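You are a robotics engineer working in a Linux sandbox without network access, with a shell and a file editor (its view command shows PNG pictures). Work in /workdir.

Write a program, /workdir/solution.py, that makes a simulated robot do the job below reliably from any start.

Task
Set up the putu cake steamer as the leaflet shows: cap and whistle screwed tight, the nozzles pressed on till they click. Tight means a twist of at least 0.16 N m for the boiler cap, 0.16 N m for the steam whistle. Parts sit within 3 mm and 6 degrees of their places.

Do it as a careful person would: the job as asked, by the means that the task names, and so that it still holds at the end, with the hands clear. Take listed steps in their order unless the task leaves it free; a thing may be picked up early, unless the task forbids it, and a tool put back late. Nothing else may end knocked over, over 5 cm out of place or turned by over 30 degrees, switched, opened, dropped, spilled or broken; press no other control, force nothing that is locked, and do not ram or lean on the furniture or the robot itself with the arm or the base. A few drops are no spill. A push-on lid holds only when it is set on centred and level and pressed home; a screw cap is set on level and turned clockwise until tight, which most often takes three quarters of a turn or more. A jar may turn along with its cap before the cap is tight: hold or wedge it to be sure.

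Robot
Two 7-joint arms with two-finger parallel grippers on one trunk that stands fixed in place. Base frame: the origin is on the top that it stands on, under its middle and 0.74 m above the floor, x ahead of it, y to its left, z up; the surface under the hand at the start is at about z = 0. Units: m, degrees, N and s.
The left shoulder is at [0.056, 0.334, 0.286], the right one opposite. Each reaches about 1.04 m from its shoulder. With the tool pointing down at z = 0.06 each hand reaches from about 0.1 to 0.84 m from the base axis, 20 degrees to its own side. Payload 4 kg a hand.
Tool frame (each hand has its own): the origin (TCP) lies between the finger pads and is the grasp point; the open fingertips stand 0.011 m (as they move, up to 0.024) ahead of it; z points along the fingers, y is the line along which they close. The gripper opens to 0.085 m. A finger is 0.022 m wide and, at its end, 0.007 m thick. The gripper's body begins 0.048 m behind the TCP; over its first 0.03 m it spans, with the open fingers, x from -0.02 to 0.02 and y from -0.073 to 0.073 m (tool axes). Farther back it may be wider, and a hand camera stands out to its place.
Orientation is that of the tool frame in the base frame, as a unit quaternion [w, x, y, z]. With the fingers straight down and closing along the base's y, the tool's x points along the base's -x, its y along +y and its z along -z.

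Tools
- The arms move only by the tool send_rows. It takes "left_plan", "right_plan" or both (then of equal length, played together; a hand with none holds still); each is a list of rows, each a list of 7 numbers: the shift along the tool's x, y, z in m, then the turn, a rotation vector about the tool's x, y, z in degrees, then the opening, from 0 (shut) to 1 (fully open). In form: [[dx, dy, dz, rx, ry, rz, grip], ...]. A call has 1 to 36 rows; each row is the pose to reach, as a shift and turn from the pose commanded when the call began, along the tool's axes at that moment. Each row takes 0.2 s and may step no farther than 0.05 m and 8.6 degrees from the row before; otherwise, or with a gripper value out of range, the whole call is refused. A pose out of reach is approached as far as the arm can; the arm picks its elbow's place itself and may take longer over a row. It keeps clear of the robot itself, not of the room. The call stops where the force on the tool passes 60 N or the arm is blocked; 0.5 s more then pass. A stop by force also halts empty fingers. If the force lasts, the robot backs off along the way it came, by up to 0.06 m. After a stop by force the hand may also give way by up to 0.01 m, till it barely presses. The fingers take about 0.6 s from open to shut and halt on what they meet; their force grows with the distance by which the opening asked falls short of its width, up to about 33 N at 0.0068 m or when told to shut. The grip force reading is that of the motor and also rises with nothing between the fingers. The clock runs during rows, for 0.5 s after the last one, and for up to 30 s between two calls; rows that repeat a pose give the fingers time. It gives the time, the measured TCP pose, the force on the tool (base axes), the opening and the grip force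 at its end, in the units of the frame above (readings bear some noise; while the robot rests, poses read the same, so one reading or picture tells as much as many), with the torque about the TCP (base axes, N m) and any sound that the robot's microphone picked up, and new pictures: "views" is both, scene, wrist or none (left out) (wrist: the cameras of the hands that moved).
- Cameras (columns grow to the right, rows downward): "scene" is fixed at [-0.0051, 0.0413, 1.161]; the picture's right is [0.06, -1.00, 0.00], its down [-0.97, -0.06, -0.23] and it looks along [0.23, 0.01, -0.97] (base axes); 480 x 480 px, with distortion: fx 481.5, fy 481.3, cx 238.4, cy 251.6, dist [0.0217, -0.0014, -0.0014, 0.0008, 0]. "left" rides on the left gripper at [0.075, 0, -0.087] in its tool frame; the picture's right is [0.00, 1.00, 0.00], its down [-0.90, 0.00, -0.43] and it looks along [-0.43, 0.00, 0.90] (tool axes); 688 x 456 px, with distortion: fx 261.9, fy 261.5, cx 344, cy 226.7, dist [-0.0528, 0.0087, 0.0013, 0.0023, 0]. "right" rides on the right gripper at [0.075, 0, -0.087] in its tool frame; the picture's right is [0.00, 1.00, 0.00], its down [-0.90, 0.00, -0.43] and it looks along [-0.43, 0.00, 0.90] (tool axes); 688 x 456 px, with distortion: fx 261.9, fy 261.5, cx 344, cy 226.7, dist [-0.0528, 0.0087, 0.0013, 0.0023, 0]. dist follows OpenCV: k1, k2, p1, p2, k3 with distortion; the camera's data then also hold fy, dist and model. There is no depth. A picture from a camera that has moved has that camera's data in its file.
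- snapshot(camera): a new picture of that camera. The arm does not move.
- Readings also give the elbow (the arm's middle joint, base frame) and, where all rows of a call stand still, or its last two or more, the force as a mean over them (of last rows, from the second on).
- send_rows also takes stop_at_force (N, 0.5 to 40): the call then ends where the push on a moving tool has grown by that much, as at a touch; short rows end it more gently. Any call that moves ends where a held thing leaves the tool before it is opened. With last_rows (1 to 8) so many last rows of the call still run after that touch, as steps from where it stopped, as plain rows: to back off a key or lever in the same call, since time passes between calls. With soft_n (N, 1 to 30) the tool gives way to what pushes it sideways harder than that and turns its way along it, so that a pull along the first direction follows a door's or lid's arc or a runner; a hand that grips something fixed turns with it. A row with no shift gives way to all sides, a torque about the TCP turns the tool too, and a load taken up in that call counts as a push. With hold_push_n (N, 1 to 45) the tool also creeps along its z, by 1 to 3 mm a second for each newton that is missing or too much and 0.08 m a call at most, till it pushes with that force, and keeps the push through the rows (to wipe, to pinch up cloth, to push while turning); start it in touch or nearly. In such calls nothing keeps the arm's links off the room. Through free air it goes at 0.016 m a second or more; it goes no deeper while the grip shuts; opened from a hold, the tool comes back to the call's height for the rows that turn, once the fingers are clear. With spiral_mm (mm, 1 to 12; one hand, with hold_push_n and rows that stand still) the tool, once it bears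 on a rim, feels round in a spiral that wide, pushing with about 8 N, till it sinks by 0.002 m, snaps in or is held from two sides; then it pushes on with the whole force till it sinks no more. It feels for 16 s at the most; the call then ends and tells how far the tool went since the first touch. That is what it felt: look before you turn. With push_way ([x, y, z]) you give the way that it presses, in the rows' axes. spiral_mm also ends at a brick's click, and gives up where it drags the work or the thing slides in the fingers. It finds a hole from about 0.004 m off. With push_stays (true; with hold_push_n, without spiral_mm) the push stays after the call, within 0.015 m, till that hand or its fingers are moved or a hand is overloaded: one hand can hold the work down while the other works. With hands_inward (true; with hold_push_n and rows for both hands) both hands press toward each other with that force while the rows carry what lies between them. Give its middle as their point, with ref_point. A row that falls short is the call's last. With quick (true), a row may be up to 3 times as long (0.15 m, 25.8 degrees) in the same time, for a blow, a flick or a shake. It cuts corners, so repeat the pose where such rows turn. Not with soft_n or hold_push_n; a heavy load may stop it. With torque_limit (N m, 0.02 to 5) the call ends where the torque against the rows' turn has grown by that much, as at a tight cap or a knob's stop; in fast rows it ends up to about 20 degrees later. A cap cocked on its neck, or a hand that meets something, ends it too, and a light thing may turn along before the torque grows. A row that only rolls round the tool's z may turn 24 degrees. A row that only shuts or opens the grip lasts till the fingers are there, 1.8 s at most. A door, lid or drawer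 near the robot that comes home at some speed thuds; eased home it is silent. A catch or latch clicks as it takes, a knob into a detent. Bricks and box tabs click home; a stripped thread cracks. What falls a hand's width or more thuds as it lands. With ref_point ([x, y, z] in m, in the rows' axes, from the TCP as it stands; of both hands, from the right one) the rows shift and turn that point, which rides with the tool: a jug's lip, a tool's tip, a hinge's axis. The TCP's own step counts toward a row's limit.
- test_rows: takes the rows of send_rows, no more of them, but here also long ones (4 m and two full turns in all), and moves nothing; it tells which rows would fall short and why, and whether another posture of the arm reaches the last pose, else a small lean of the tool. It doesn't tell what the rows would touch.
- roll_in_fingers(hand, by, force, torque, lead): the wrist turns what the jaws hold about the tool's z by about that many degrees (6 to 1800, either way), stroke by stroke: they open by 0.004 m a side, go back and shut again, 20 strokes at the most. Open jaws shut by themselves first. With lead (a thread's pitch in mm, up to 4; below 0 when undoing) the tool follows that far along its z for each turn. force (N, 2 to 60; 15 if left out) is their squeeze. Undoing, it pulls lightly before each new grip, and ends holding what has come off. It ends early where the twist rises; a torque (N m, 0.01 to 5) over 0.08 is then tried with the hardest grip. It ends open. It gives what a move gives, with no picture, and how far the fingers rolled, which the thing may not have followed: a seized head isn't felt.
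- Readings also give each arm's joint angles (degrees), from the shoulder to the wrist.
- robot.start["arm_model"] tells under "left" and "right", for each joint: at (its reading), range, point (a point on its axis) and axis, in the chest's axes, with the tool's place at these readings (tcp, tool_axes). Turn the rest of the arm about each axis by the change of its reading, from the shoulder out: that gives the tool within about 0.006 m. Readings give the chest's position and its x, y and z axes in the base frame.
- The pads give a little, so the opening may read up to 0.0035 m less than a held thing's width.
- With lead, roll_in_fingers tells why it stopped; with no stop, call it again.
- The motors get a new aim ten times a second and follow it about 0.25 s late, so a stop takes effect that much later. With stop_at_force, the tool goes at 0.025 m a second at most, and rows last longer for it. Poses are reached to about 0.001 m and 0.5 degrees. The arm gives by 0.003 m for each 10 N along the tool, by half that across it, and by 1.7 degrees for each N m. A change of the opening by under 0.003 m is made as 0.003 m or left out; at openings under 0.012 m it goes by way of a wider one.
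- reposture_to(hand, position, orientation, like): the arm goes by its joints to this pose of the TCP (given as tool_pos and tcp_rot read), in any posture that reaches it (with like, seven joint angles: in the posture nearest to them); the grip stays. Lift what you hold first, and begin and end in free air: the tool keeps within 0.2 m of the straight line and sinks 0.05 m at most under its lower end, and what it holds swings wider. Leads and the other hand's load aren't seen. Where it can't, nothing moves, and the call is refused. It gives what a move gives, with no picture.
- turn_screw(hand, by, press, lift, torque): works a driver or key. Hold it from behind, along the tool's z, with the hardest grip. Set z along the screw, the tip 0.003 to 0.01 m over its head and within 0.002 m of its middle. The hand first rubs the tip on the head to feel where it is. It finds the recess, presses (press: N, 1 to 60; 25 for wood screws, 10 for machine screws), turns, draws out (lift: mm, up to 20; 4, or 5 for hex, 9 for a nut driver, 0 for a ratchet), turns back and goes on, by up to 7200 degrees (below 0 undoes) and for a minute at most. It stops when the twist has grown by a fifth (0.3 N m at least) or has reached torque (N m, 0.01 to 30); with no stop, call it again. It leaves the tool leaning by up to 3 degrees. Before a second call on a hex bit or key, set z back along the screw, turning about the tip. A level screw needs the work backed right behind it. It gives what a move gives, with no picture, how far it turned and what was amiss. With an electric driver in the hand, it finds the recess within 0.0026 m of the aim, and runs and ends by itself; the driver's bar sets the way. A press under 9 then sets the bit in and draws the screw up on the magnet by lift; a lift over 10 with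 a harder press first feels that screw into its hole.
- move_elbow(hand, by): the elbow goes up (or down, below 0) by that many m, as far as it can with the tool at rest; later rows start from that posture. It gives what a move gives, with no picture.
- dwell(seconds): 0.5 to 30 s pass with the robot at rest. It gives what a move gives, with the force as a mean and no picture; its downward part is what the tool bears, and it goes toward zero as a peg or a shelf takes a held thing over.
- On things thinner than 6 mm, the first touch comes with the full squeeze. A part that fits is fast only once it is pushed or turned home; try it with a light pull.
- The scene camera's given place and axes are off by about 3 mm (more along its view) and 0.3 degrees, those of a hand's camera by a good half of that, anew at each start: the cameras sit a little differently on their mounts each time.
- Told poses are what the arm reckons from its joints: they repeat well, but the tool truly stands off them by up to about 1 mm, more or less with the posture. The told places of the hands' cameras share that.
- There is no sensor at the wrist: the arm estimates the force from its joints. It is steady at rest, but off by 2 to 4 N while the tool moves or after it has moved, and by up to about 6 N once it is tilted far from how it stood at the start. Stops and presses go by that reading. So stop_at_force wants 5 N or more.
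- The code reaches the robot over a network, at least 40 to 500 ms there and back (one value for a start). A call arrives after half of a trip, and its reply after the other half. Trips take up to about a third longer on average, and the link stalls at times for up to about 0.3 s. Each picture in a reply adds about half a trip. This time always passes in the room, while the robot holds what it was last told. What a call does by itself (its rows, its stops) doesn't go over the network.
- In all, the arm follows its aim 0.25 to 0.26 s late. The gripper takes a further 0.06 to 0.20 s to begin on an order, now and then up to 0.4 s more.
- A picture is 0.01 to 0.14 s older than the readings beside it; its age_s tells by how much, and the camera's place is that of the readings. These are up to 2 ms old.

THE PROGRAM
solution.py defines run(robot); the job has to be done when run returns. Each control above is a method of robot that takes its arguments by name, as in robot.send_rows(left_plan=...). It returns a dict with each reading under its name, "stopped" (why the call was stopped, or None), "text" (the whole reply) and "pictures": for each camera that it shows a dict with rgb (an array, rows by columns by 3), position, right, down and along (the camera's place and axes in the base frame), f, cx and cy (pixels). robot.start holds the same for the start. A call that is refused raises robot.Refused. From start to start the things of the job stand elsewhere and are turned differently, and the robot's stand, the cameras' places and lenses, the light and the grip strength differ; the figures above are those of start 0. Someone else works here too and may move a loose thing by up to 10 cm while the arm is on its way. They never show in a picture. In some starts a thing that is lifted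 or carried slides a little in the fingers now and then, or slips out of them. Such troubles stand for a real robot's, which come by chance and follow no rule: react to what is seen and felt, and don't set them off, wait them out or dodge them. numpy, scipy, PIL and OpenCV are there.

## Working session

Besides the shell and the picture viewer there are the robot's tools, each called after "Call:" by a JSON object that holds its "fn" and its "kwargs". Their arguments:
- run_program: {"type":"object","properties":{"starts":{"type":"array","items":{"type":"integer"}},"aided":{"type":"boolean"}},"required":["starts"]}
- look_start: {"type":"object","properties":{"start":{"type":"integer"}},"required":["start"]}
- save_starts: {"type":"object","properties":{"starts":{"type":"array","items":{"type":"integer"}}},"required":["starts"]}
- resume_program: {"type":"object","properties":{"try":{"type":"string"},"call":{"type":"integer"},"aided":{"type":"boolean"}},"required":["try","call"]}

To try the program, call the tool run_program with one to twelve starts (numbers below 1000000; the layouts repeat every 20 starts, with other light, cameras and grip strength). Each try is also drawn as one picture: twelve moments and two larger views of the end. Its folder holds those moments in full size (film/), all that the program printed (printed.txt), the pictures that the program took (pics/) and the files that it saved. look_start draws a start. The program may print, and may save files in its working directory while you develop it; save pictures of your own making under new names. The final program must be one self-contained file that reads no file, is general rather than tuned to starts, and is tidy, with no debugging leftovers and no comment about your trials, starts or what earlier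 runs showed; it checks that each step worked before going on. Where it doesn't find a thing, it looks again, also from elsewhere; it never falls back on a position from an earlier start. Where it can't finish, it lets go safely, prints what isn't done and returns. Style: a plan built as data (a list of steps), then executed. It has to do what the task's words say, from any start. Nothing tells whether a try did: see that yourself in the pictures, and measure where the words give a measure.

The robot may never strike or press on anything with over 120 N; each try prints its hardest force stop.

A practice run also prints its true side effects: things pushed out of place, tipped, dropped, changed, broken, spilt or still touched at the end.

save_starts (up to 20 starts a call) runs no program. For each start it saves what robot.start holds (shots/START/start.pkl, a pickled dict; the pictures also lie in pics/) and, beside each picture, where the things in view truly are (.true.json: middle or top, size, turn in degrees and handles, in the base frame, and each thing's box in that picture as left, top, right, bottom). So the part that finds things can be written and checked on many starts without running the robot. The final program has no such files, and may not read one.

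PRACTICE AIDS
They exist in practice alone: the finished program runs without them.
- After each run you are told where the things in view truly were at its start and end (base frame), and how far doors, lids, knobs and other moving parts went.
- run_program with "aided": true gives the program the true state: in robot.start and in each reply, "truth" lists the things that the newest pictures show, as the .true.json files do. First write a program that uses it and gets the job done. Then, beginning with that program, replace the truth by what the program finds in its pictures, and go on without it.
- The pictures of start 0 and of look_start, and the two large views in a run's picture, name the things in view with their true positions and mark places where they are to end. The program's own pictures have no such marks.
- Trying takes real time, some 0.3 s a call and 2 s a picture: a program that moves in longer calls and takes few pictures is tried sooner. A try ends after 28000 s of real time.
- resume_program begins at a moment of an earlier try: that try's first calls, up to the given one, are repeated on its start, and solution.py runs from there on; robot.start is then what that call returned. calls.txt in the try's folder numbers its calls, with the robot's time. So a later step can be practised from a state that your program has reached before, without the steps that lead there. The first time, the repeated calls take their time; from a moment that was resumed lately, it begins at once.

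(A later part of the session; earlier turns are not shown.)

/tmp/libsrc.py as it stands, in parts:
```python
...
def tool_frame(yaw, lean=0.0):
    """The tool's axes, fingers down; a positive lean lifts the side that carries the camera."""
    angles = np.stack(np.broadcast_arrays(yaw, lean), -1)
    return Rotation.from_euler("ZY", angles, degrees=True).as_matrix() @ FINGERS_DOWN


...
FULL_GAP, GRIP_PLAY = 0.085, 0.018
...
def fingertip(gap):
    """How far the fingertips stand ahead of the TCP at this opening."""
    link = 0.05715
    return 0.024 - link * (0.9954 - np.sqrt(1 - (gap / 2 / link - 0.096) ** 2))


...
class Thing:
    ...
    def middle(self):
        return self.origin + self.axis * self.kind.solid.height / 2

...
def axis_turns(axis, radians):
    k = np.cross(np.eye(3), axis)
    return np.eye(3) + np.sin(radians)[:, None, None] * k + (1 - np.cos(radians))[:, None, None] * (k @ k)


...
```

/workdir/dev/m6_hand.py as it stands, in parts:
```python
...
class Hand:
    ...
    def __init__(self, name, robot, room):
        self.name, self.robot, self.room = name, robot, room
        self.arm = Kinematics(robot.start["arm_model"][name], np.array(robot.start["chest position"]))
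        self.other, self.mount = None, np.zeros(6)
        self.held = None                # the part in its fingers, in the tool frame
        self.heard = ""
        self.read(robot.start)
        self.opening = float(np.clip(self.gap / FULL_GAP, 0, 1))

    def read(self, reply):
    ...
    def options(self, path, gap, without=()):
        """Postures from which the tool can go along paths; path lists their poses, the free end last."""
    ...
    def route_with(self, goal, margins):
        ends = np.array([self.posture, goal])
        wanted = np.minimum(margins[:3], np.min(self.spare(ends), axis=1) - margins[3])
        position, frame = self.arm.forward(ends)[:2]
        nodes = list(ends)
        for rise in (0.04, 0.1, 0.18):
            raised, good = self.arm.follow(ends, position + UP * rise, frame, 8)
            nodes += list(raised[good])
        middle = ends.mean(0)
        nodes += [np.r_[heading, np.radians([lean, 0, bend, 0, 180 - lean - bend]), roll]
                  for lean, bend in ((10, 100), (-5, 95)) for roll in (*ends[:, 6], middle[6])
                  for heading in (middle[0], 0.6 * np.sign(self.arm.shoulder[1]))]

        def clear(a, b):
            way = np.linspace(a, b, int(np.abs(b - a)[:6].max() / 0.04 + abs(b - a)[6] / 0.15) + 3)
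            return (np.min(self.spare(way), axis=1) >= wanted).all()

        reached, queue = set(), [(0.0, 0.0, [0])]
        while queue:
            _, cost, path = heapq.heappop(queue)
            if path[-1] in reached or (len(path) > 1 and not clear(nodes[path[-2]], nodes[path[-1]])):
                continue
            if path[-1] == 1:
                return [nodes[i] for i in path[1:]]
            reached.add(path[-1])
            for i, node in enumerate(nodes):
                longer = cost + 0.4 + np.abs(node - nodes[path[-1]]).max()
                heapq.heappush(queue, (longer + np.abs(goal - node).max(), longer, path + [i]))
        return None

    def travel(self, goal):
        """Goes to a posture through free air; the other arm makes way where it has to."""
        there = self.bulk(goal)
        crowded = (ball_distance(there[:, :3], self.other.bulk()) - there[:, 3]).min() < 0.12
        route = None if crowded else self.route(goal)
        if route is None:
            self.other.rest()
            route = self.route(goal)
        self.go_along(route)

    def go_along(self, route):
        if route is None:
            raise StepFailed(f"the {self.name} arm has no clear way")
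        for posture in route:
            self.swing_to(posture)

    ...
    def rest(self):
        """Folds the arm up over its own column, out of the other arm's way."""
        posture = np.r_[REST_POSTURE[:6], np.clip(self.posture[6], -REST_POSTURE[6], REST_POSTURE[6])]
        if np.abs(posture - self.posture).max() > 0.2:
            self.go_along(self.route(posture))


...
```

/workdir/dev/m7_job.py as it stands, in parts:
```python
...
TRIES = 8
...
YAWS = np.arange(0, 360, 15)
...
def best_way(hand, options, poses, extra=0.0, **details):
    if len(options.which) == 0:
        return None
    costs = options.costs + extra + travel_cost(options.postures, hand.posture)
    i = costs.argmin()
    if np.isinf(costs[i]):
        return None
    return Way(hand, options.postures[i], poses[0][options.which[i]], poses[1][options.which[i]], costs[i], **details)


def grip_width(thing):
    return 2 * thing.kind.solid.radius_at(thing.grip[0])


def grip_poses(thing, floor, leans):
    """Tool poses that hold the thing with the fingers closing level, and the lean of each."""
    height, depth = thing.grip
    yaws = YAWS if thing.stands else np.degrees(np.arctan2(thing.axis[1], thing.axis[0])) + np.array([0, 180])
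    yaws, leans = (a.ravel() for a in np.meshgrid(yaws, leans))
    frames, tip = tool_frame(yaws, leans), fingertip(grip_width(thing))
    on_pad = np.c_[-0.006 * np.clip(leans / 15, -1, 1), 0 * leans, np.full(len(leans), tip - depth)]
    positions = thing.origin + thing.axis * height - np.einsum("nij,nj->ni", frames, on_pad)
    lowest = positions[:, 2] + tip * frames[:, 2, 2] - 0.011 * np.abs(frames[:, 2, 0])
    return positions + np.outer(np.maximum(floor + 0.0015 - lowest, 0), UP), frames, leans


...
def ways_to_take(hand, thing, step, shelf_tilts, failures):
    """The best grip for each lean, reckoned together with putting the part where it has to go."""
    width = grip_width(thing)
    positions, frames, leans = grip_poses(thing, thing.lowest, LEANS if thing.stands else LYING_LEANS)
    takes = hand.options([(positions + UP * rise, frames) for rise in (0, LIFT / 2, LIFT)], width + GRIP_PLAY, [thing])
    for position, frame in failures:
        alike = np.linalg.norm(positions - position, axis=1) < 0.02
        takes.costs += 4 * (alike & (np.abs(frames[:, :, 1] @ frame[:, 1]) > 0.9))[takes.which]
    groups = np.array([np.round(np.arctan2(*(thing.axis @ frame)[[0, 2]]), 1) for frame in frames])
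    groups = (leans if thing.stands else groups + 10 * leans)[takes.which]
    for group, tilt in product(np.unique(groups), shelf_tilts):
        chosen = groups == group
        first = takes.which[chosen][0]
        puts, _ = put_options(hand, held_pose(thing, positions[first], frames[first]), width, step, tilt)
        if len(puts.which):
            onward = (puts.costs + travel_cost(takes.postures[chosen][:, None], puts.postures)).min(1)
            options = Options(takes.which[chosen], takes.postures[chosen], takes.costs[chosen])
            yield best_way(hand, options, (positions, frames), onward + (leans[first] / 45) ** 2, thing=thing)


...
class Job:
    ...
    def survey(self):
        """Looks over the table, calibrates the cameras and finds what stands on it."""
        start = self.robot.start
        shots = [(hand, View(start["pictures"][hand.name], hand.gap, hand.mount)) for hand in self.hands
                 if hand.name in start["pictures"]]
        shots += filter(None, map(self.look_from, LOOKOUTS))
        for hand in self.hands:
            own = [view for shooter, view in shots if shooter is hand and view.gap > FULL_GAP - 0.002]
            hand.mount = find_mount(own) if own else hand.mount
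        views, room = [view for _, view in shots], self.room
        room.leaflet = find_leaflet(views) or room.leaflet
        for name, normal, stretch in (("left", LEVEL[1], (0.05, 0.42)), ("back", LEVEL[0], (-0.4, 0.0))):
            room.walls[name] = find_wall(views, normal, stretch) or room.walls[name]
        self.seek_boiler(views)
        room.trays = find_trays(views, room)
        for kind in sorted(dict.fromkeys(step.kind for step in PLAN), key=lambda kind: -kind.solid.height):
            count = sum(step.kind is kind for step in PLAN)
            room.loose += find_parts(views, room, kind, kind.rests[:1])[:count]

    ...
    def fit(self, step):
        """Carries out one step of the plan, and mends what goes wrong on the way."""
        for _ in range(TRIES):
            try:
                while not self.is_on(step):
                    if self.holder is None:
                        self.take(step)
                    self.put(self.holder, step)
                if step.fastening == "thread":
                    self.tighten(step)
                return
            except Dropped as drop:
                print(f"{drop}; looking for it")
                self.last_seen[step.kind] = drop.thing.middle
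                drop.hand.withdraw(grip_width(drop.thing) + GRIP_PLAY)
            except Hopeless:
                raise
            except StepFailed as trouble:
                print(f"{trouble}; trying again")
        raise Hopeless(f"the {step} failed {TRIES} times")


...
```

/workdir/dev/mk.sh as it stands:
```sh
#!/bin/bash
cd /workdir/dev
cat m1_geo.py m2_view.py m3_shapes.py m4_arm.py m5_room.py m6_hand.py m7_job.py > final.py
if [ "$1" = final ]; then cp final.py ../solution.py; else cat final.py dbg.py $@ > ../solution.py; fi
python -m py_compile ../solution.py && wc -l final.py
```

```bash
cd /workdir/dev; python - <<'E'
s=open('m6_hand.py').read()
s=s.replace("""        nodes += [np.r_[heading, np.radians([lean, 0, bend, 0, 180 - lean - bend]), roll]
                  for lean, bend in ((10, 100), (-5, 95)) for roll in (*ends[:, 6], middle[6])
                  for heading in (middle[0], 0.6 * np.sign(self.arm.shoulder[1]))]
""","""        for (lean, bend), heading in product(np.radians([(10, 100), (-5, 95)]),
                                             (middle[0], 0.6 * np.sign(self.arm.shoulder[1]))):
            wrists = [(0, np.pi - lean - bend, roll) for roll in (*ends[:, 6], middle[6])] + list(ends[:, 4:])
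            nodes += [np.r_[heading, lean, 0, bend, wrist] for wrist in wrists]
""")
open('m6_hand.py','w').write(s)
s=open('m7_job.py').read()
s=s.replace('''    """Tool poses that hold the thing with the fingers closing level, and the lean of each."""
    height, depth = thing.grip
    yaws = YAWS if thing.stands else np.degrees(np.arctan2(thing.axis[1], thing.axis[0])) + np.array([0, 180])
    yaws, leans = (a.ravel() for a in np.meshgrid(yaws, leans))
    frames, tip = tool_frame(yaws, leans), fingertip(grip_width(thing))
''','''    """Tool poses that hold the thing with the fingers closing square to its axis, and the lean of each."""
    (height, depth), width = thing.grip, grip_width(thing)
    yaws = YAWS if thing.stands else np.degrees(np.arctan2(thing.axis[1], thing.axis[0])) + np.array([0, 180])
    yaws, leans, rolls = (a.ravel() for a in np.meshgrid(yaws, leans, [0] if thing.stands else [0, -16, 16]))
    frames, tip = axis_turns(thing.axis, np.radians(rolls)) @ tool_frame(yaws, leans), fingertip(width)
''')
s=s.replace("""    lowest = positions[:, 2] + tip * frames[:, 2, 2] - 0.011 * np.abs(frames[:, 2, 0])
""","""    lowest = positions[:, 2] + tip * frames[:, 2, 2] - np.abs(frames[:, 2, :2]) @ [0.011, (width + GRIP_PLAY) / 2 + 0.007]
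""")
s=s.replace("""    for position, frame in failures:
""","""    takes.costs += 5 * np.abs(frames[takes.which, 2, 1])
    for position, frame in failures:
""")
open('m7_job.py','w').write(s)
E
./mk.sh; export OMP_NUM_THREADS=1; (python fake.py 0 1 2 3 4 5 6 7 8 9 > /tmp/f1.txt 2>&1 & sleep 2; python fake.py 10 11 12 13 14 15 16 17 18 19 > /tmp/f2.txt 2>&1; wait); cat /tmp/f1.txt /tmp/f2.txt | sed 's/ zzle.*//' ; grep -c '!R' /tmp/f1.txt /tmp/f2.txt
```

```text
1639 final.py
0 12s  cap:l2/0 turn:l1 stle:l6/32>-65 turn:l1
1 15s  cap:l2/0 turn:l1 stle:l5/-40>57 turn:l1
2 15s  cap:l3/-14 turn:l1 stle:l13/-8S stle:r6/-32>65 turn:r1
3 14s  cap:l6/-28 turn:l1 stle:r13/8>105 turn:r1
4 13s  cap:l2/12 turn:r1 stle:l6/-32>65 turn:r1
5 16s  cap:l2/0 turn:l1 stle:l5/56>-41!R2 turn:l1
6 14s  cap:l3/-14 turn:r1 stle:l6/-32>65 turn:r1
7 13s  cap:l2/0 turn:r1 stle:l12/-16S stle:l6/-32>65 turn:r1
8 15s  cap:l2/0 turn:r1 stle:l13/-8S stle:r6/-40>57 turn:r1
9 13s  cap:l2/-14 turn:l1 stle:l5/-32>65 turn:r1
10 13s  cap:l2/0 turn:l1 stle:l8/0>-97 turn:l1
11 14s  cap:l2/-14 turn:l1 stle:l8/32>-65 turn:r1
12 12s  cap:l2/0 turn:l1 stle:l6/40>-57 turn:r1
13 11s  cap:l2/-14 turn:l1 stle:l5/-40>57 turn:r1
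14 14s  cap:l3/-14 turn:l1 stle:r7/-16>81 turn:l2
15 17s  cap:l3/-14 turn:l1 stle:r10/-16>81 turn:r2
16 18s  cap:l4/-28 turn:r1 stle:r8/-24>73 turn:r2
17 12s  cap:l3/-14 turn:l1 stle:r12/0>97 turn:r1
18 14s  cap:l2/12 turn:l1 stle:l6/-32>65 turn:r1
19 14s  cap:l2/-14 turn:l1 stle:r7/24>-73 turn:r1
/tmp/f1.txt:1
/tmp/f2.txt:0
```

```bash
cd /workdir/dev; python - <<'E'
s=open('m6_hand.py').read()
s=s.replace("""        self.heard = ""
        self.read(robot.start)
""","""        self.barred = []                # postures to which it found no way
        self.heard = ""
        self.read(robot.start)
""")
s=s.replace("""        route = None if crowded else self.route(goal)
        if route is None:
            self.other.rest()
            route = self.route(goal)
        self.go_along(route)
""","""        route = None if crowded else self.route(goal)
        if route is None:
            self.other.rest()
            route = self.route(goal)
        self.barred.append(goal)
        self.go_along(route)
        self.barred.pop()
""")
open('m6_hand.py','w').write(s)
s=open('m7_job.py').read()
s=s.replace("""    i = costs.argmin()
""","""    for posture in hand.barred:
        costs += 5 * (np.abs(options.postures - posture).max(1) < 0.5)
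    i = costs.argmin()
""")
s=s.replace("""        for _ in range(TRIES):
            try:
""","""        for hand in self.hands:
            hand.barred.clear()
        for _ in range(TRIES):
            try:
""")
open('m7_job.py','w').write(s)
E
./mk.sh
```

```text
1646 final.py
```

Call:
{"fn": "run_program", "kwargs": {"starts": [0,1,2], "aided": true}}

```text
start 0: the program ran to its end; ended at 906 s after 331 calls; force stops 0; side effects: none; picture: runs/016_start0/film.png
truly, at the start (base frame, m): steamer boiler middle [0.27, 0.039, 0.068], turned 96.0 degrees; sieve disc middle [0.106, -0.226, 0.006], turned 60.0 degrees; green bamboo tube middle [0.373, -0.16, 0.042], turned -9.0 degrees; sieve disc middle [0.221, -0.279, 0.01], turned -135.0 degrees; yellow bamboo tube middle [0.303, -0.18, 0.042], turned 23.0 degrees; sieve disc middle [0.284, -0.268, 0.01], turned -177.0 degrees; green bamboo tube middle [0.362, -0.298, 0.042], turned 113.0 degrees; sieve disc middle [0.24, -0.369, 0.01], turned -180.0 degrees; yellow bamboo tube middle [0.298, -0.361, 0.042], turned -174.0 degrees; boiler cap middle [0.412, 0.382, 0.012], turned 109.0 degrees; steam whistle middle [0.379, 0.307, 0.016], turned -112.0 degrees; steam nozzle middle [0.24, 0.44, 0.022], turned 180.0 degrees; steam nozzle middle [0.314, 0.404, 0.022], turned 81.0 degrees; steam nozzle middle [0.24, 0.306, 0.022], turned -180.0 degrees; steam nozzle middle [0.31, 0.239, 0.022], turned -180.0 degrees; steamer leaflet middle [0.596, 0.339, 0.133], turned -88.0 degrees
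truly, at the end (base frame, m): steamer boiler middle [0.264, 0.045, 0.068], turned 96.0 degrees; sieve disc middle [0.303, 0.08, 0.142], turned -29.0 degrees; green bamboo tube middle [0.316, -0.043, 0.174], turned 21.0 degrees; sieve disc middle [0.309, 0.018, 0.142], turned 180.0 degrees; yellow bamboo tube middle [0.309, 0.019, 0.174], turned 69.0 degrees; sieve disc middle [0.315, -0.043, 0.142], turned 169.0 degrees; green bamboo tube middle [0.304, 0.081, 0.174], turned 159.0 degrees; sieve disc middle [0.297, 0.142, 0.142], turned 122.0 degrees; yellow bamboo tube middle [0.298, 0.142, 0.174], turned -173.0 degrees; boiler cap middle [0.226, -0.034, 0.131], turned 110.0 degrees; steam whistle middle [0.212, 0.115, 0.154], turned 62.0 degrees; steam nozzle middle [0.296, 0.142, 0.133], turned 75.0 degrees; steam nozzle middle [0.302, 0.08, 0.133], turned 51.0 degrees; steam nozzle middle [0.308, 0.018, 0.133], turned 120.0 degrees; steam nozzle middle [0.314, -0.043, 0.133], turned 90.0 degrees; white tray middle [0.315, 0.34, 0.007], turned -90.0 degrees
the steam whistle on the stud is not in its place; trying again
the fingers missed the steam nozzle; trying again
The steamer is set up.

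start 1: the program ran to its end; ended at 768 s after 314 calls; force stops 0; side effects: putu right tipped; putu tube2 is still touched; picture: runs/016_start1/film.png
truly, at the start (base frame, m): steamer boiler middle [0.3, 0.043, 0.068], turned 15.0 degrees; sieve disc middle [0.24, -0.171, 0.01], turned 180.0 degrees; green bamboo tube middle [0.307, -0.392, 0.042], turned -20.0 degrees; sieve disc middle [0.267, -0.261, 0.01], turned -94.0 degrees; yellow bamboo tube middle [0.421, -0.346, 0.042], turned 98.0 degrees; sieve disc middle [0.125, -0.265, 0.006], turned -148.0 degrees; green bamboo tube middle [0.449, -0.169, 0.043], turned 90.0 degrees; sieve disc middle [0.252, -0.323, 0.01], turned 175.0 degrees; yellow bamboo tube middle [0.345, -0.232, 0.042], turned -142.0 degrees; boiler cap middle [0.4, 0.252, 0.012], turned -36.0 degrees; steam whistle middle [0.341, 0.398, 0.016], turned -80.0 degrees; steam nozzle middle [0.24, 0.44, 0.022], turned 180.0 degrees; steam nozzle middle [0.317, 0.297, 0.022], turned 166.0 degrees; steam nozzle middle [0.24, 0.306, 0.022], turned 180.0 degrees; steam nozzle middle [0.25, 0.241, 0.022], turned 174.0 degrees; black tray middle [0.315, -0.27, 0.007], turned -90.0 degrees
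truly, at the end (base frame, m): steamer boiler middle [0.3, 0.043, 0.068], turned 15.0 degrees; sieve disc middle [0.221, -0.021, 0.142], turned 177.0 degrees; green bamboo tube middle [0.374, -0.527, 0.021], turned 35.0 degrees; sieve disc middle [0.281, -0.006, 0.142], turned -78.0 degrees; yellow bamboo tube middle [0.397, -0.15, 0.021], turned -51.0 degrees; sieve disc middle [0.4, 0.026, 0.142], turned 138.0 degrees; green bamboo tube middle [0.228, -0.322, 0.386], turned 58.0 degrees; sieve disc middle [0.341, 0.01, 0.142], turned -168.0 degrees; yellow bamboo tube middle [0.482, -0.452, 0.021], turned -125.0 degrees; boiler cap middle [0.216, 0.067, 0.131], turned -67.0 degrees; steam whistle middle [0.361, 0.105, 0.154], turned 57.0 degrees; steam nozzle middle [0.401, 0.025, 0.133], turned 135.0 degrees; steam nozzle middle [0.281, -0.006, 0.133], turned 134.0 degrees; steam nozzle middle [0.341, 0.01, 0.133], turned -167.0 degrees; steam nozzle middle [0.221, -0.022, 0.133], turned 174.0 degrees; black tray middle [0.158, -0.245, 0.249], turned -121.0 degrees
the fingers missed the boiler cap; trying again
the green tube on the stub 1 did not go home; trying again
the green tube on the stub 1 did not go home; trying again
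the green tube on the stub 1 did not go home; trying again
the green tube on the stub 1 did not go home; trying again
the green tube on the stub 1 did not go home; trying again
the green tube on the stub 1 did not go home; trying again
the green tube on the stub 1 did not go home; trying again
the green tube on the stub 1 did not go home; trying again
Giving up: the green tube on the stub 1 failed 8 times.
Not done: green tube on the stub 1; green tube on the stub 3; yellow tube on the stub 2; yellow tube on the stub 4

start 2: the program ran to its end; ended at 117 s after 54 calls; force stops 0; side effects: none; picture: runs/016_start2/film.png
truly, at the start (base frame, m): steamer boiler middle [0.372, -0.012, 0.068], turned -89.0 degrees; sieve disc middle [0.223, -0.264, 0.01], turned -19.0 degrees; green bamboo tube middle [0.329, -0.358, 0.042], turned -4.0 degrees; sieve disc middle [0.111, -0.236, 0.006], turned 78.0 degrees; yellow bamboo tube middle [0.261, -0.361, 0.042], turned -10.0 degrees; sieve disc middle [0.273, -0.274, 0.01], turned 15.0 degrees; green bamboo tube middle [0.41, -0.406, 0.042], turned -25.0 degrees; sieve disc middle [0.346, -0.241, 0.01], turned 102.0 degrees; yellow bamboo tube middle [0.32, -0.446, 0.042], turned 84.0 degrees; boiler cap middle [0.324, 0.403, 0.012], turned 79.0 degrees; steam whistle middle [0.408, 0.369, 0.016], turned 118.0 degrees; steam nozzle middle [0.24, 0.39, 0.022], turned 180.0 degrees; steam nozzle middle [0.41, 0.265, 0.022], turned 32.0 degrees; steam nozzle middle [0.239, 0.294, 0.022], turned -62.0 degrees; steam nozzle middle [0.323, 0.168, 0.022], turned 73.0 degrees; steamer leaflet middle [0.588, 0.261, 0.133], turned -89.0 degrees
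truly, at the end (base frame, m): steamer boiler middle [0.372, -0.012, 0.068], turned -89.0 degrees; sieve disc middle [0.223, -0.264, 0.01], turned -19.0 degrees; green bamboo tube middle [0.329, -0.358, 0.042], turned -4.0 degrees; sieve disc middle [0.111, -0.236, 0.006], turned 78.0 degrees; yellow bamboo tube middle [0.261, -0.361, 0.042], turned -10.0 degrees; sieve disc middle [0.273, -0.274, 0.01], turned 15.0 degrees; green bamboo tube middle [0.41, -0.406, 0.042], turned -25.0 degrees; sieve disc middle [0.346, -0.241, 0.01], turned 102.0 degrees; yellow bamboo tube middle [0.32, -0.446, 0.042], turned 84.0 degrees; boiler cap middle [0.416, 0.064, 0.136], turned 49.0 degrees; steam whistle middle [0.406, 0.368, 0.015], turned 176.0 degrees; steam nozzle middle [0.24, 0.39, 0.022], turned 180.0 degrees; steam nozzle middle [0.41, 0.265, 0.022], turned 32.0 degrees; steam nozzle middle [0.239, 0.294, 0.022], turned -62.0 degrees; steam nozzle middle [0.323, 0.168, 0.022], turned 73.0 degrees; black tray middle [0.315, -0.32, 0.007], turned -90.0 degrees
the boiler cap on the neck is not in its place; trying again
Giving up: no boiler cap was found.
Not done: boiler cap on the neck; steam whistle on the stud; steam nozzle on the stub 1; steam nozzle on the stub 2; steam nozzle on the stub 3; steam nozzle on the stub 4; sieve disc on the stub 1; sieve disc on the stub 2; sieve disc on the stub 3; sieve disc on the stub 4; green tube on the stub 1; green tube on the stub 3; yellow tube on the stub 2; yellow tube on the stub 4
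```

```bash
cd /workdir/runs; sed -n '/DONE boiler cap/,/DONE steam nozzle on the stub 1/p' 016_start0/log.txt | grep -v "examine steam nozzle\|look " | sed 's/ q \[[^]]*\]//; s/the force on the tool changed.*//' | cut -c1-200 | head -120
```

```text
 220.0 #54 DONE boiler cap on the neck
 220.0 #54 way left cost 5.9 yaw -112 lean 32 [0.3772, 0.3014, 0.0336]  steam whistle o=[392.4, 338.2, 19.4] a=[-0.381, -0.919, -0.099] TRUE err=[2.1, -2.0, 0.9] tilt=97 yaw=-171.0 cpu 0.7
 225.3 #55     repo r  [0.2155, -0.3288, 0.3879] F [2.9, 0.4, -0.8] g 0.0632 
 226.6 #56     send l  [0.2159, 0.3284, 0.3884] F [-0.4, -0.7, -0.8] g 0.0331 
 231.4 #57     repo l  [0.5033, 0.0589, 0.3577] F [-0.2, 1.7, -3.8] g 0.0331 
 236.2 #58     repo l  [0.3774, 0.3018, 0.1292] F [2.4, -3.1, 0.6] g 0.0331 
 236.2 #59   examine steam whistle [0.377, 0.307] 0.54
 236.2 #59 way left cost 4.3 yaw -111 lean 32 [0.3748, 0.3026, 0.0336]  steam whistle o=[389.2, 339.8, 19.0] a=[-0.359, -0.929, -0.09] TRUE err=[-0.4, -0.7, 0.9] tilt=97 yaw=-171.0 cpu 0.8
 239.0 #60     send l  [0.3753, 0.3027, 0.1283] F [1.3, -1.3, -0.5] g 0.0331 
 244.2 #61     send l {'stop_at_force': 8} [0.3751, 0.3026, 0.0338] F [-1.5, 0.1, 0.8] g 0.0331 
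 245.7 #62     send l  [0.3751, 0.3026, 0.0341] F [-1.1, -0.9, 0.8] g 0.0157 
 247.6 #63     send l  [0.3739, 0.3024, 0.1286] F [-0.4, -0.3, -2.0] g 0.0157 
 247.6 #63 took steam whistle o=[25.7, -0.0, 33.9] a=[-0.892, -0.0, -0.452]
 247.6 #63 way left cost 3.5 yaw -126 lean -63 [0.2284, 0.1242, 0.1622]    cpu 0.0
 247.6 #63 REFUSED reposture_to it found no way there; nothing moved
 251.0 #64     repo l  [0.5042, 0.1034, 0.1703] F [-0.1, 0.5, -4.0] g 0.0157 
 253.7 #65     repo l  [0.4891, -0.0699, 0.2747] F [0.4, 1.1, -5.4] g 0.0157 
 258.7 #66     repo l  [0.2385, -0.0575, 0.3734] F [3.3, 1.5, -1.4] g 0.0157 
 261.4 #67     repo l  [0.2222, 0.1166, 0.2121] F [3.3, 2.3, -0.6] g 0.0157 
 261.4 #68 held steam whistle o=[24.5, -0.0, 39.9] a=[-0.862, -0.0, -0.507] TRUE err=[-1.9, -2.7, -0.5] tilt=2 yaw=65.0 cpu 0.1
 261.4 #68 boiler [269.3299, 38.6099, 0.016] 95.36 sup 0.58 302 TRUE err=[0.3, -0.4, 0.0] tilt=0 yaw=95.0
 261.4 #68 aim offset [0.0121, -0.0641, 0.0]
 261.4 #68 way left cost 1.8 yaw -126 lean -60 [0.2305, 0.1268, 0.1653]    cpu 0.0
 263.4 #69     send l  [0.2303, 0.127, 0.2122] F [1.6, 2.0, -2.5] g 0.0157 
 265.0 #70     send l  [0.2305, 0.1265, 0.1767] F [3.3, 5.4, -0.2] g 0.0157 
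 266.9 #71     send l {'stop_at_force': 6} [0.2309, 0.1266, 0.1723] F [4.3, 3.5, 1.7] g 0.0157 {'stopped': "stopped in row 5 (left hand): 
 273.2 #72     send l {'hold_push_n': 8, 'spiral_mm': 4} [0.2283, 0.1242, 0.1648] F [2.1, 3.2, -0.5] g 0.0157 {'stopped': 'stopped in row 3 (left hand): it sank and bears again, or is held from two si
 274.5 #73     send l  [0.2284, 0.1242, 0.1647] F [2.3, 3.1, -0.7] g 0.034 
 276.4 #74     send l  [0.2277, 0.1243, 0.2597] F [3.8, 4.3, -1.6] g 0.034 
 276.4 #75 boiler [269.2789, 38.9332, 0.1027] 95.41 sup 0.57 379 TRUE err=[0.3, -0.1, 0.1] tilt=0 yaw=96.0
 276.4 #75   examine steam whistle [0.217, 0.109] 0.0
 276.4 #75 FAIL check the steam whistle on the stud is not in its place
 276.4 #75 FAIL put the steam whistle on the stud is not in its place
 278.6 #76     send l  [0.2278, 0.1243, 0.2595] F [3.7, 4.4, -1.6] g 0.0851 
 281.6 #77     repo l  [0.1737, 0.1537, 0.2636] F [2.6, -0.1, -1.9] g 0.0851 
 281.6 #78 way left cost 2.1 yaw 150 lean 0 [0.2164, 0.1085, 0.1429]  steam whistle o=[216.5, 108.5, 115.2] a=[-0.011, 0.005, 1.0] TRUE err=[-0.8, -0.3, -8.8] tilt=0 yaw=66.0 cpu 1.0
 285.7 #79     send l  [0.1737, 0.1536, 0.2631] F [1.3, 1.1, -2.1] g 0.0464 
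 288.0 #80     repo l  [0.2166, 0.1087, 0.2379] F [0.3, 1.7, -2.5] g 0.0464 
 288.0 #81   examine steam whistle [0.214, 0.11] 0.43
 288.0 #81   examine sieve disc [0.105, -0.227] 0.59
 288.0 #81 way left cost 2.0 yaw 150 lean 0 [0.2147, 0.1096, 0.1434]  steam whistle o=[214.9, 109.6, 115.8] a=[-0.018, 0.006, 1.0] TRUE err=[-2.8, 0.8, -8.2] tilt=0 yaw=66.0 cpu 1.0
 291.1 #82     send l  [0.2148, 0.1101, 0.2389] F [0.4, -1.1, -1.2] g 0.0464 
 296.2 #83     send l {'stop_at_force': 8} [0.2146, 0.1101, 0.1454] F [-0.6, 0.4, 1.7] g 0.0464 {'stopped': "stopped in row 21 (left hand): 
 297.6 #84     send l  [0.2148, 0.1103, 0.1455] F [0.1, 0.6, 2.2] g 0.0275 
 299.5 #85     send l  [0.2144, 0.1102, 0.2401] F [0.5, 0.3, -3.1] g 0.0275 
 299.5 #85 took steam whistle o=[0.4, 0.0, 29.7] a=[-0.018, 0.0, -1.0]
 299.5 #85 way left cost 0.7 yaw 150 lean -1 [0.2175, 0.1093, 0.1538]    cpu 0.0
 301.1 #86     repo l  [0.1833, 0.1292, 0.2036] F [2.4, 0.6, -0.8] g 0.0275 
 301.1 #87 held steam whistle o=[0.9, -0.1, 26.4] a=[0.056, -0.001, -0.998] TRUE err=[-2.1, 0.7, -3.3] tilt=4 yaw=68.0 cpu 0.1
 301.1 #87 boiler [263.1267, 44.7537, -0.1824] 95.42 sup 0.61 187 TRUE err=[-0.9, -0.2, -0.2] tilt=0 yaw=96.0
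 301.1 #87 aim offset [0.2456, -0.2333, 0.0]
 301.1 #87 way left cost 0.8 yaw 150 lean 3 [0.2091, 0.1163, 0.1501]    cpu 0.0
 303.3 #88     send l  [0.2096, 0.1162, 0.2035] F [0.4, 1.3, -1.1] g 0.0275 
 304.9 #89     send l  [0.2088, 0.1163, 0.1619] F [1.2, 1.4, -0.9] g 0.0275 
 307.3 #90     send l {'stop_at_force': 6} [0.2086, 0.1169, 0.1508] F [0.0, -0.8, -0.3] g 0.0275 {'stopped': "stopped in row 8 (left hand): 
 308.9 #91     send l  [0.2093, 0.1162, 0.1521] F [0.8, 1.0, -2.0] g 0.0461 
 310.8 #92     send l  [0.2091, 0.1162, 0.2469] F [1.9, -0.6, -1.5] g 0.0461 
 310.8 #93 boiler [263.0579, 44.4569, -0.463] 95.47 sup 0.62 431 TRUE err=[-0.9, -0.5, -0.5] tilt=0 yaw=96.0
 310.8 #93   examine steam whistle [0.211, 0.115] 0.51
 310.8 #93 check ok [0.2805, -0.2903, 0.1369] 0.3 TRUE err=[-0.6, -0.5, -0.3] tilt=0 yaw=64.0
 310.8 #93 way left cost 0.1 yaw 150 lean 0 [0.2111, 0.1148, 0.1512]  steam whistle o=[211.1, 114.8, 123.5] a=[0.0, 0.0, 1.0] TRUE err=[-0.9, -0.2, -0.5] tilt=0 yaw=64.0 cpu 0.2
 312.7 #94     send l  [0.2091, 0.1162, 0.2467] F [1.8, -0.5, -1.5] g 0.0461 
 314.0 #95     repo l  [0.2112, 0.1151, 0.2462] F [0.9, -0.3, 0.7] g 0.0461 
 314.0 #96 boiler [263.1925, 44.3066, -0.6264] 95.45 sup 0.63 423 TRUE err=[-0.8, -0.7, -0.6] tilt=0 yaw=96.0
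 314.0 #96   examine steam whistle [0.212, 0.114] 0.49
 314.0 #96 check ok [0.3844, -0.252, 0.398] 0.1 TRUE err=[-0.3, -0.6, -0.2] tilt=0 yaw=64.0
 314.0 #96 way left cost 0.1 yaw 150 lean 0 [0.2116, 0.1145, 0.1516]  steam whistle o=[211.6, 114.5, 124.0] a=[0.0, 0.0, 1.0] TRUE err=[-0.4, -0.5, 0.0] tilt=0 yaw=64.0 cpu 0.2
 316.1 #97     send l  [0.2111, 0.115, 0.2465] F [0.9, -0.3, 0.5] g 0.0461 
 321.2 #98     send l {'stop_at_force': 8} [0.2114, 0.1146, 0.1516] F [-0.1, 0.4, 1.4] g 0.0461 
 329.4 #99     roll l {'by': 120} [0.2115, 0.1154, 0.1511] F [-0.5, 0.6, 1.0] g 0.0419 {'fingers rolled': 120.0, 'strokes': 2}
 333.5 #100     send l  [0.2122, 0.1146, 0.1511] F [-0.6, -1.7, 0.4] g 0.0419 
 342.3 #101     roll l {'by': 120} [0.2107, 0.1148, 0.1507] F [0.2, -1.1, -1.1] g 0.0419 {'fingers rolled': 120.0, 'strokes': 2}
 346.6 #102     send l  [0.2121, 0.1148, 0.1503] F [0.0, -1.4, 0.0] g 0.0419 
 355.0 #103     roll l {'by': 120} [0.211, 0.1151, 0.1499] F [1.0, -0.3, -1.4] g 0.0419 {'fingers rolled': 120.0, 'strokes': 2}
 359.4 #104     send l  [0.2118, 0.1148, 0.1496] F [-1.7, 0.0, -1.3] g 0.0419 
 367.8 #105     roll l {'by': 120} [0.2113, 0.115, 0.1491] F [1.0, -0.2, 0.8] g 0.0419 {'fingers rolled': 120.0, 'strokes': 2}
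 371.9 #106     send l  [0.2118, 0.1143, 0.1491] F [1.0, 0.5, -0.6] g 0.0419 
 380.6 #107     roll l {'by': 120} [0.2109, 0.115, 0.1493] F [-0.2, 0.7, 0.8] g 0.0419 {'fingers rolled': 120.0, 'strokes': 2}
 384.7 #108     send l  [0.2119, 0.1148, 0.1493] F [0.2, 0.6, -2.6] g 0.0419 
 393.2 #109     roll l {'by': 120} [0.211, 0.1149, 0.149] F [0.9, 1.0, -0.6] g 0.0419 {'fingers rolled': 120.0, 'strokes': 2}
 397.5 #110     send l  [0.2119, 0.115, 0.1489] F [-0.2, 0.4, -1.1] g 0.0419 
 405.6 #111     roll l {'by': 120} [0.2111, 0.115, 0.1482] F [1.6, -1.7, -0.3] g 0.0419 {'fingers rolled': 120.0, 'strokes': 2}
 409.7 #112     send l  [0.2121, 0.1145, 0.1481] F [-0.3, 1.7, -1.7] g 0.0419 
 418.1 #113     roll l {'by': 120} [0.2105, 0.1149, 0.1475] F [1.7, 0.9, -1.8] g 0.0419 {'fingers rolled': 120.0, 'strokes': 2}
 422.2 #114     send l  [0.212, 0.1144, 0.1474] F [-0.7, 1.1, -0.1] g 0.0419 
 430.7 #115     roll l {'by': 120} [0.2103, 0.1149, 0.1468] F [2.3, -0.5, -0.4] g 0.0419 {'fingers rolled': 120.0, 'strokes': 2}
 434.7 #116     send l  [0.212, 0.1145, 0.1469] F [2.4, -1.5, -3.4] g 0.0419 
 447.5 #117     roll l {'by': 120} [0.2123, 0.1145, 0.1469] F [-0.3, -0.1, -0.8] g 0.0416 {'stopped': 'the twist at the wrist rose to the torque asked for', 'fingers rolled': 11.0, 'strokes': 2}
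 449.4 #118     send l  [0.2117, 0.1146, 0.2421] F [3.7, -1.3, -1.1] g 0.0416 
 449.4 #119 boiler [263.0358, 44.2894, -0.6774] 95.58 sup 0.61 381 TRUE err=[-1.0, -0.7, -0.7] tilt=0 yaw=96.0
 449.4 #119   examine steam whistle [0.211, 0.114] 0.5
 449.4 #119 check ok [0.236, -0.2693, 0.228] 0.7 TRUE err=[-0.8, -0.7, -0.4] tilt=0 yaw=62.0
 449.4 #119 DONE steam whistle on the stud
 449.4 #119 way left cost 2.2 yaw -120 lean -14 [0.3093, 0.2362, 0.036]  steam nozzle o=[310.2, 237.5, 2.7] a=[0.008, 0.025, 1.0] TRUE err=[0.4, -1.1, -1.3] tilt=0 yaw=-180.0 cpu 0.5
 452.1 #120     send l  [0.2116, 0.1146, 0.242] F [3.6, -1.2, -1.0] g 0.0655 
 454.4 #121     repo l  [0.4516, 0.1562, 0.4347] F [-1.7, 1.6, -0.9] g 0.0655 
 457.3 #122     repo l  [0.3091, 0.2362, 0.131] F [1.5, 1.0, 0.4] g 0.0655 
 457.3 #123 way left cost 1.4 yaw -120 lean -14 [0.3084, 0.236, 0.0348]  steam nozzle o=[309.4, 237.6, 1.5] a=[0.007, 0.01, 1.0] TRUE err=[-0.5, -1.2, -2.5] tilt=0 yaw=-180.0 cpu 0.5
 459.9 #124     send l  [0.3085, 0.2359, 0.1298] F [2.4, 1.1, 1.0] g 0.0655 
 464.8 #125     send l {'stop_at_force': 8} [0.3083, 0.2362, 0.0346] F [0.6, 0.1, 1.1] g 0.0655 
 466.7 #126     send l  [0.3086, 0.2362, 0.0347] F [0.5, 0.0, 1.3] g 0.0 
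 468.3 #127     send l  [0.3086, 0.2362, 0.0347] F [0.5, 0.2, 1.1] g 0.0652 
 470.2 #128     send l  [0.3085, 0.2361, 0.1302] F [1.8, 0.4, -1.9] g 0.0652 
 470.2 #128 FAIL take the fingers missed the steam nozzle
 470.2 #128 way left cost 3.3 yaw -90 lean 0 [0.3095, 0.2378, 0.0339]  steam nozzle o=[309.4, 237.6, 1.5] a=[0.007, 0.01, 1.0] TRUE err=[-85.5, -7.2, -2.5] tilt=0 yaw=-180.0 cpu 0.5
 472.9 #129     repo l  [0.3091, 0.2367, 0.2299] F [1.4, -0.9, -1.9] g 0.0652 
 476.4 #130     repo l  [0.3094, 0.2378, 0.1286] F [1.0, 0.7, -0.6] g 0.0652 
 476.4 #131 way left cost 2.0 yaw -135 lean 0 [0.3944, 0.2444, 0.0353]  steam nozzle o=[394.4, 244.6, 2.9] a=[-0.002, -0.012, 1.0] TRUE err=[-0.6, -0.6, -1.1] tilt=0 yaw=-180.0 cpu 0.9
 481.0 #132     repo l  [0.3946, 0.2444, 0.13] F [0.4, -0.1, -0.3] g 0.0652 
 481.0 #133 way left cost 1.2 yaw -135 lean 0 [0.3947, 0.2441, 0.0344]  steam nozzle o=[394.6, 244.2, 2.1] a=[0.009, -0.006, 1.0] TRUE err=[-0.3, -0.9, -1.9] tilt=0 yaw=-180.0 cpu 0.9
 483.8 #134     send l  [0.3944, 0.2446, 0.1291] F [-1.9, -0.7, -0.6] g 0.0652 
 488.9 #135     send l {'stop_at_force': 8} [0.3944, 0.2442, 0.0345] F [0.4, -1.3, 0.4] g 0.0652 
 491.1 #136     send l  [0.3945, 0.2441, 0.0347] F [1.1, -0.9, 1.3] g 0.0468 
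 492.9 #137     send l  [0.3946, 0.2447, 0.1298] F [1.4, 0.9, -2.1] g 0.0468 
 492.9 #137 took steam nozzle o=[0.2, 0.0, 32.6] a=[-0.001, 0.0, -1.0]
 492.9 #137 way left cost 0.9 yaw 135 lean 0 [0.3138, -0.0441, 0.1469]    cpu 0.0
 496.0 #138     repo l  [0.3928, 0.1013, 0.2854] F [0.9, 1.1, -2.3] g 0.0468 
 498.1 #139     repo l  [0.2851, -0.0158, 0.235] F [1.3, -0.4, -1.7] g 0.0468 
 498.1 #140 held steam nozzle o=[0.1, -0.0, 32.8] a=[0.004, -0.001, -1.0] TRUE err=[-0.7, -0.2, -2.1] tilt=0 yaw=90.0 cpu 0.1
 498.1 #140 boiler [263.2166, 44.5182, -0.8795] 95.56 sup 0.62 352 TRUE err=[-0.8, -0.5, -0.9] tilt=0 yaw=96.0
```

```bash
cd /workdir/runs; grep -v "look " 016_start2/log.txt | sed -n '/took/,/FAIL/p' | sed 's/ q \[[^]]*\]//; s/the force on the tool changed//' | cut -c1-330 | head -40
```

```text
  55.1 #18 took boiler cap o=[-6.4, 0.0, 25.6] a=[0.203, -0.0, -0.979]
  55.1 #18 way left cost 1.0 yaw 60 lean 12 [0.4158, 0.0639, 0.1547]    cpu 0.0
  57.8 #19     repo l  [0.4403, 0.1061, 0.2042] F [2.4, 0.7, 0.6] g 0.0421 
  57.8 #20 held boiler cap o=[-6.4, -0.1, 25.9] a=[0.184, -0.0, -0.983] TRUE err=[-0.2, -0.4, -1.2] tilt=1 yaw=49.0 cpu 0.1
  57.8 #20 boiler [372.2138, -11.9204, 0.2819] -89.31 sup 0.6 153 TRUE err=[0.2, 0.1, 0.3] tilt=0 yaw=-89.0
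  57.8 #20 aim offset [-0.1647, -0.1265, 0.0]
  57.8 #20 way left cost 0.1 yaw 60 lean 11 [0.4155, 0.0623, 0.155]    cpu 0.1
  59.5 #21     send l  [0.4155, 0.0622, 0.2038] F [1.7, 0.7, 1.1] g 0.0421 
  60.7 #22     send l  [0.4152, 0.0624, 0.1681] F [1.8, 1.1, 1.0] g 0.0421 
  63.3 #23     send l {'stop_at_force': 6} [0.4157, 0.0625, 0.1536] F [2.0, 1.6, 3.6] g 0.0421 
  64.3 #24     send l  [0.4156, 0.0624, 0.1521] F [0.8, 0.0, 0.6] g 0.0603 
  65.8 #25     send l  [0.4156, 0.0617, 0.2468] F [1.5, 1.1, -0.6] g 0.0603 
  65.8 #26 boiler [372.3029, -11.8115, 0.1584] -89.34 sup 0.56 323 TRUE err=[0.3, 0.2, 0.2] tilt=0 yaw=-89.0
  65.8 #26   examine boiler cap [0.417, 0.064] 0.11
  65.8 #26 FAIL check the boiler cap on the neck is not in its place
```

```bash
cd /workdir/runs; sed -n '/DONE sieve disc on the stub 4/,$p' 016_start1/log.txt | grep -v "examine\|look " | sed 's/ q \[[^]]*\]//; s/the force on the tool changed.*//' | cut -c1-250 | head -34
```

```text
 640.4 #244 DONE sieve disc on the stub 4
 640.4 #244 way right cost 1.6 yaw -60 lean 0 [0.448, -0.169, 0.0678]  green tube o=[447.9, -169.0, 4.6] a=[0.002, 0.0, 1.0] TRUE err=[-1.0, 0.0, -0.9] tilt=0 yaw=90.0 cpu 1.0
 642.7 #245     send r  [0.4063, 0.0187, 0.268] F [-2.2, -2.4, 1.0] g 0.0604 
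 645.3 #246     repo r  [0.448, -0.169, 0.1629] F [0.3, -1.5, 0.3] g 0.0604 
 645.3 #247 way right cost 0.8 yaw -60 lean 0 [0.4485, -0.1689, 0.0679]  green tube o=[448.5, -168.9, 4.8] a=[-0.0, -0.0, 1.0] TRUE err=[-0.5, 0.1, -0.7] tilt=0 yaw=90.0 cpu 1.1
 647.7 #248     send r  [0.4481, -0.1691, 0.1629] F [0.4, -1.5, 0.3] g 0.0604 
 652.5 #249     send r {'stop_at_force': 8} [0.4488, -0.1691, 0.068] F [-0.7, -1.4, 0.4] g 0.0604 
 654.1 #250     send r  [0.4489, -0.169, 0.0683] F [-0.4, -1.3, 0.7] g 0.0414 
 655.7 #251     send r  [0.4492, -0.1686, 0.1638] F [0.4, -2.0, -2.9] g 0.0422 
 655.7 #251 took green tube o=[0.2, -0.0, 63.6] a=[0.001, -0.0, -1.0]
 655.7 #251 way right cost 0.8 yaw -45 lean 0 [0.2205, -0.0218, 0.2005]    cpu 0.0
 657.0 #252     repo r  [0.4493, -0.1675, 0.2043] F [-0.2, -2.1, -3.5] g 0.0422 
 658.8 #253     repo r  [0.2504, -0.0439, 0.2709] F [4.9, 9.4, -0.3] g 0.041 
 658.8 #254 held green tube o=[23.9, 0.5, 62.6] a=[-0.326, -0.01, -0.945] TRUE err=[-0.2, -0.9, -1.4] tilt=20 yaw=126.0 cpu 0.1
 658.8 #254 boiler [299.4818, 42.4567, -0.441] 14.68 sup 0.53 659 TRUE err=[-0.5, 0.5, -0.4] tilt=0 yaw=15.0
 658.8 #254 aim offset [-0.0, -0.0, 0.0]
 658.8 #254 way right cost 1.1 yaw -74 lean -19 [0.2209, -0.0238, 0.2036]    cpu 0.0
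 661.1 #255     repo r  [0.2717, -0.0286, 0.2836] F [0.5, -2.1, -2.5] g 0.0399 {'heard': 'thud'}
 663.0 #256     repo r  [0.228, -0.047, 0.27] F [-0.7, -0.8, -3.4] g 0.0399 
 663.0 #257 held green tube o=[23.9, 0.5, 62.6] a=[-0.326, -0.01, -0.945] TRUE err=[4.3, -18.7, -5.1] tilt=37 yaw=123.0 cpu 0.1
 663.0 #257 boiler [299.3892, 42.9122, -0.4209] 14.57 sup 0.52 350 TRUE err=[-0.6, 0.9, -0.4] tilt=0 yaw=15.0
 663.0 #257 aim offset [-0.0606, 0.0619, 0.0]
 663.0 #257 way right cost 0.2 yaw -74 lean -19 [0.2207, -0.0232, 0.2036]    cpu 0.1
 664.6 #258     send r  [0.2208, -0.0229, 0.2702] F [0.1, -1.1, -2.1] g 0.0399 
 665.8 #259     send r  [0.2216, -0.0233, 0.2301] F [0.4, -4.2, 15.3] g 0.0403 
 666.8 #260     send r  [0.2208, -0.0231, 0.2233] F [1.1, -4.2, 15.8] g 0.0403 
 668.9 #261     send r {'stop_at_force': 6} [0.2206, -0.0224, 0.217] F [-0.6, -2.1, 1.1] g 0.0407 {'stopped': "stopped in row 7 (right hand): 
 685.9 #262     send r {'hold_push_n': 8, 'spiral_mm': 4} [0.2219, -0.0182, 0.2122] F [-0.6, -2.3, 3.7] g 0.0407 {'the right tool went since the first touch': [0.0017, 0.0046, -0.0045]}
 687.3 #263     send r  [0.2211, -0.023, 0.2683] F [0.4, -0.2, -2.4] g 0.0399 
 687.3 #263 FAIL put the green tube on the stub 1 did not go home
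 687.3 #263 way right cost 0.3 yaw -76 lean -19 [0.2207, -0.0232, 0.2036]    cpu 0.0
 688.3 #264     repo r  [0.2273, -0.0466, 0.2701] F [0.8, -0.7, -2.5] g 0.0399 
 688.3 #265 held green tube o=[23.9, 0.5, 62.6] a=[-0.326, -0.01, -0.945] TRUE err=[2.0, -11.4, -22.8] tilt=41 yaw=124.0 cpu 0.1
 688.3 #265 boiler [299.6634, 42.8983, -0.406] 14.71 sup 0.55 350 TRUE err=[-0.3, 0.9, -0.4] tilt=0 yaw=15.0
```

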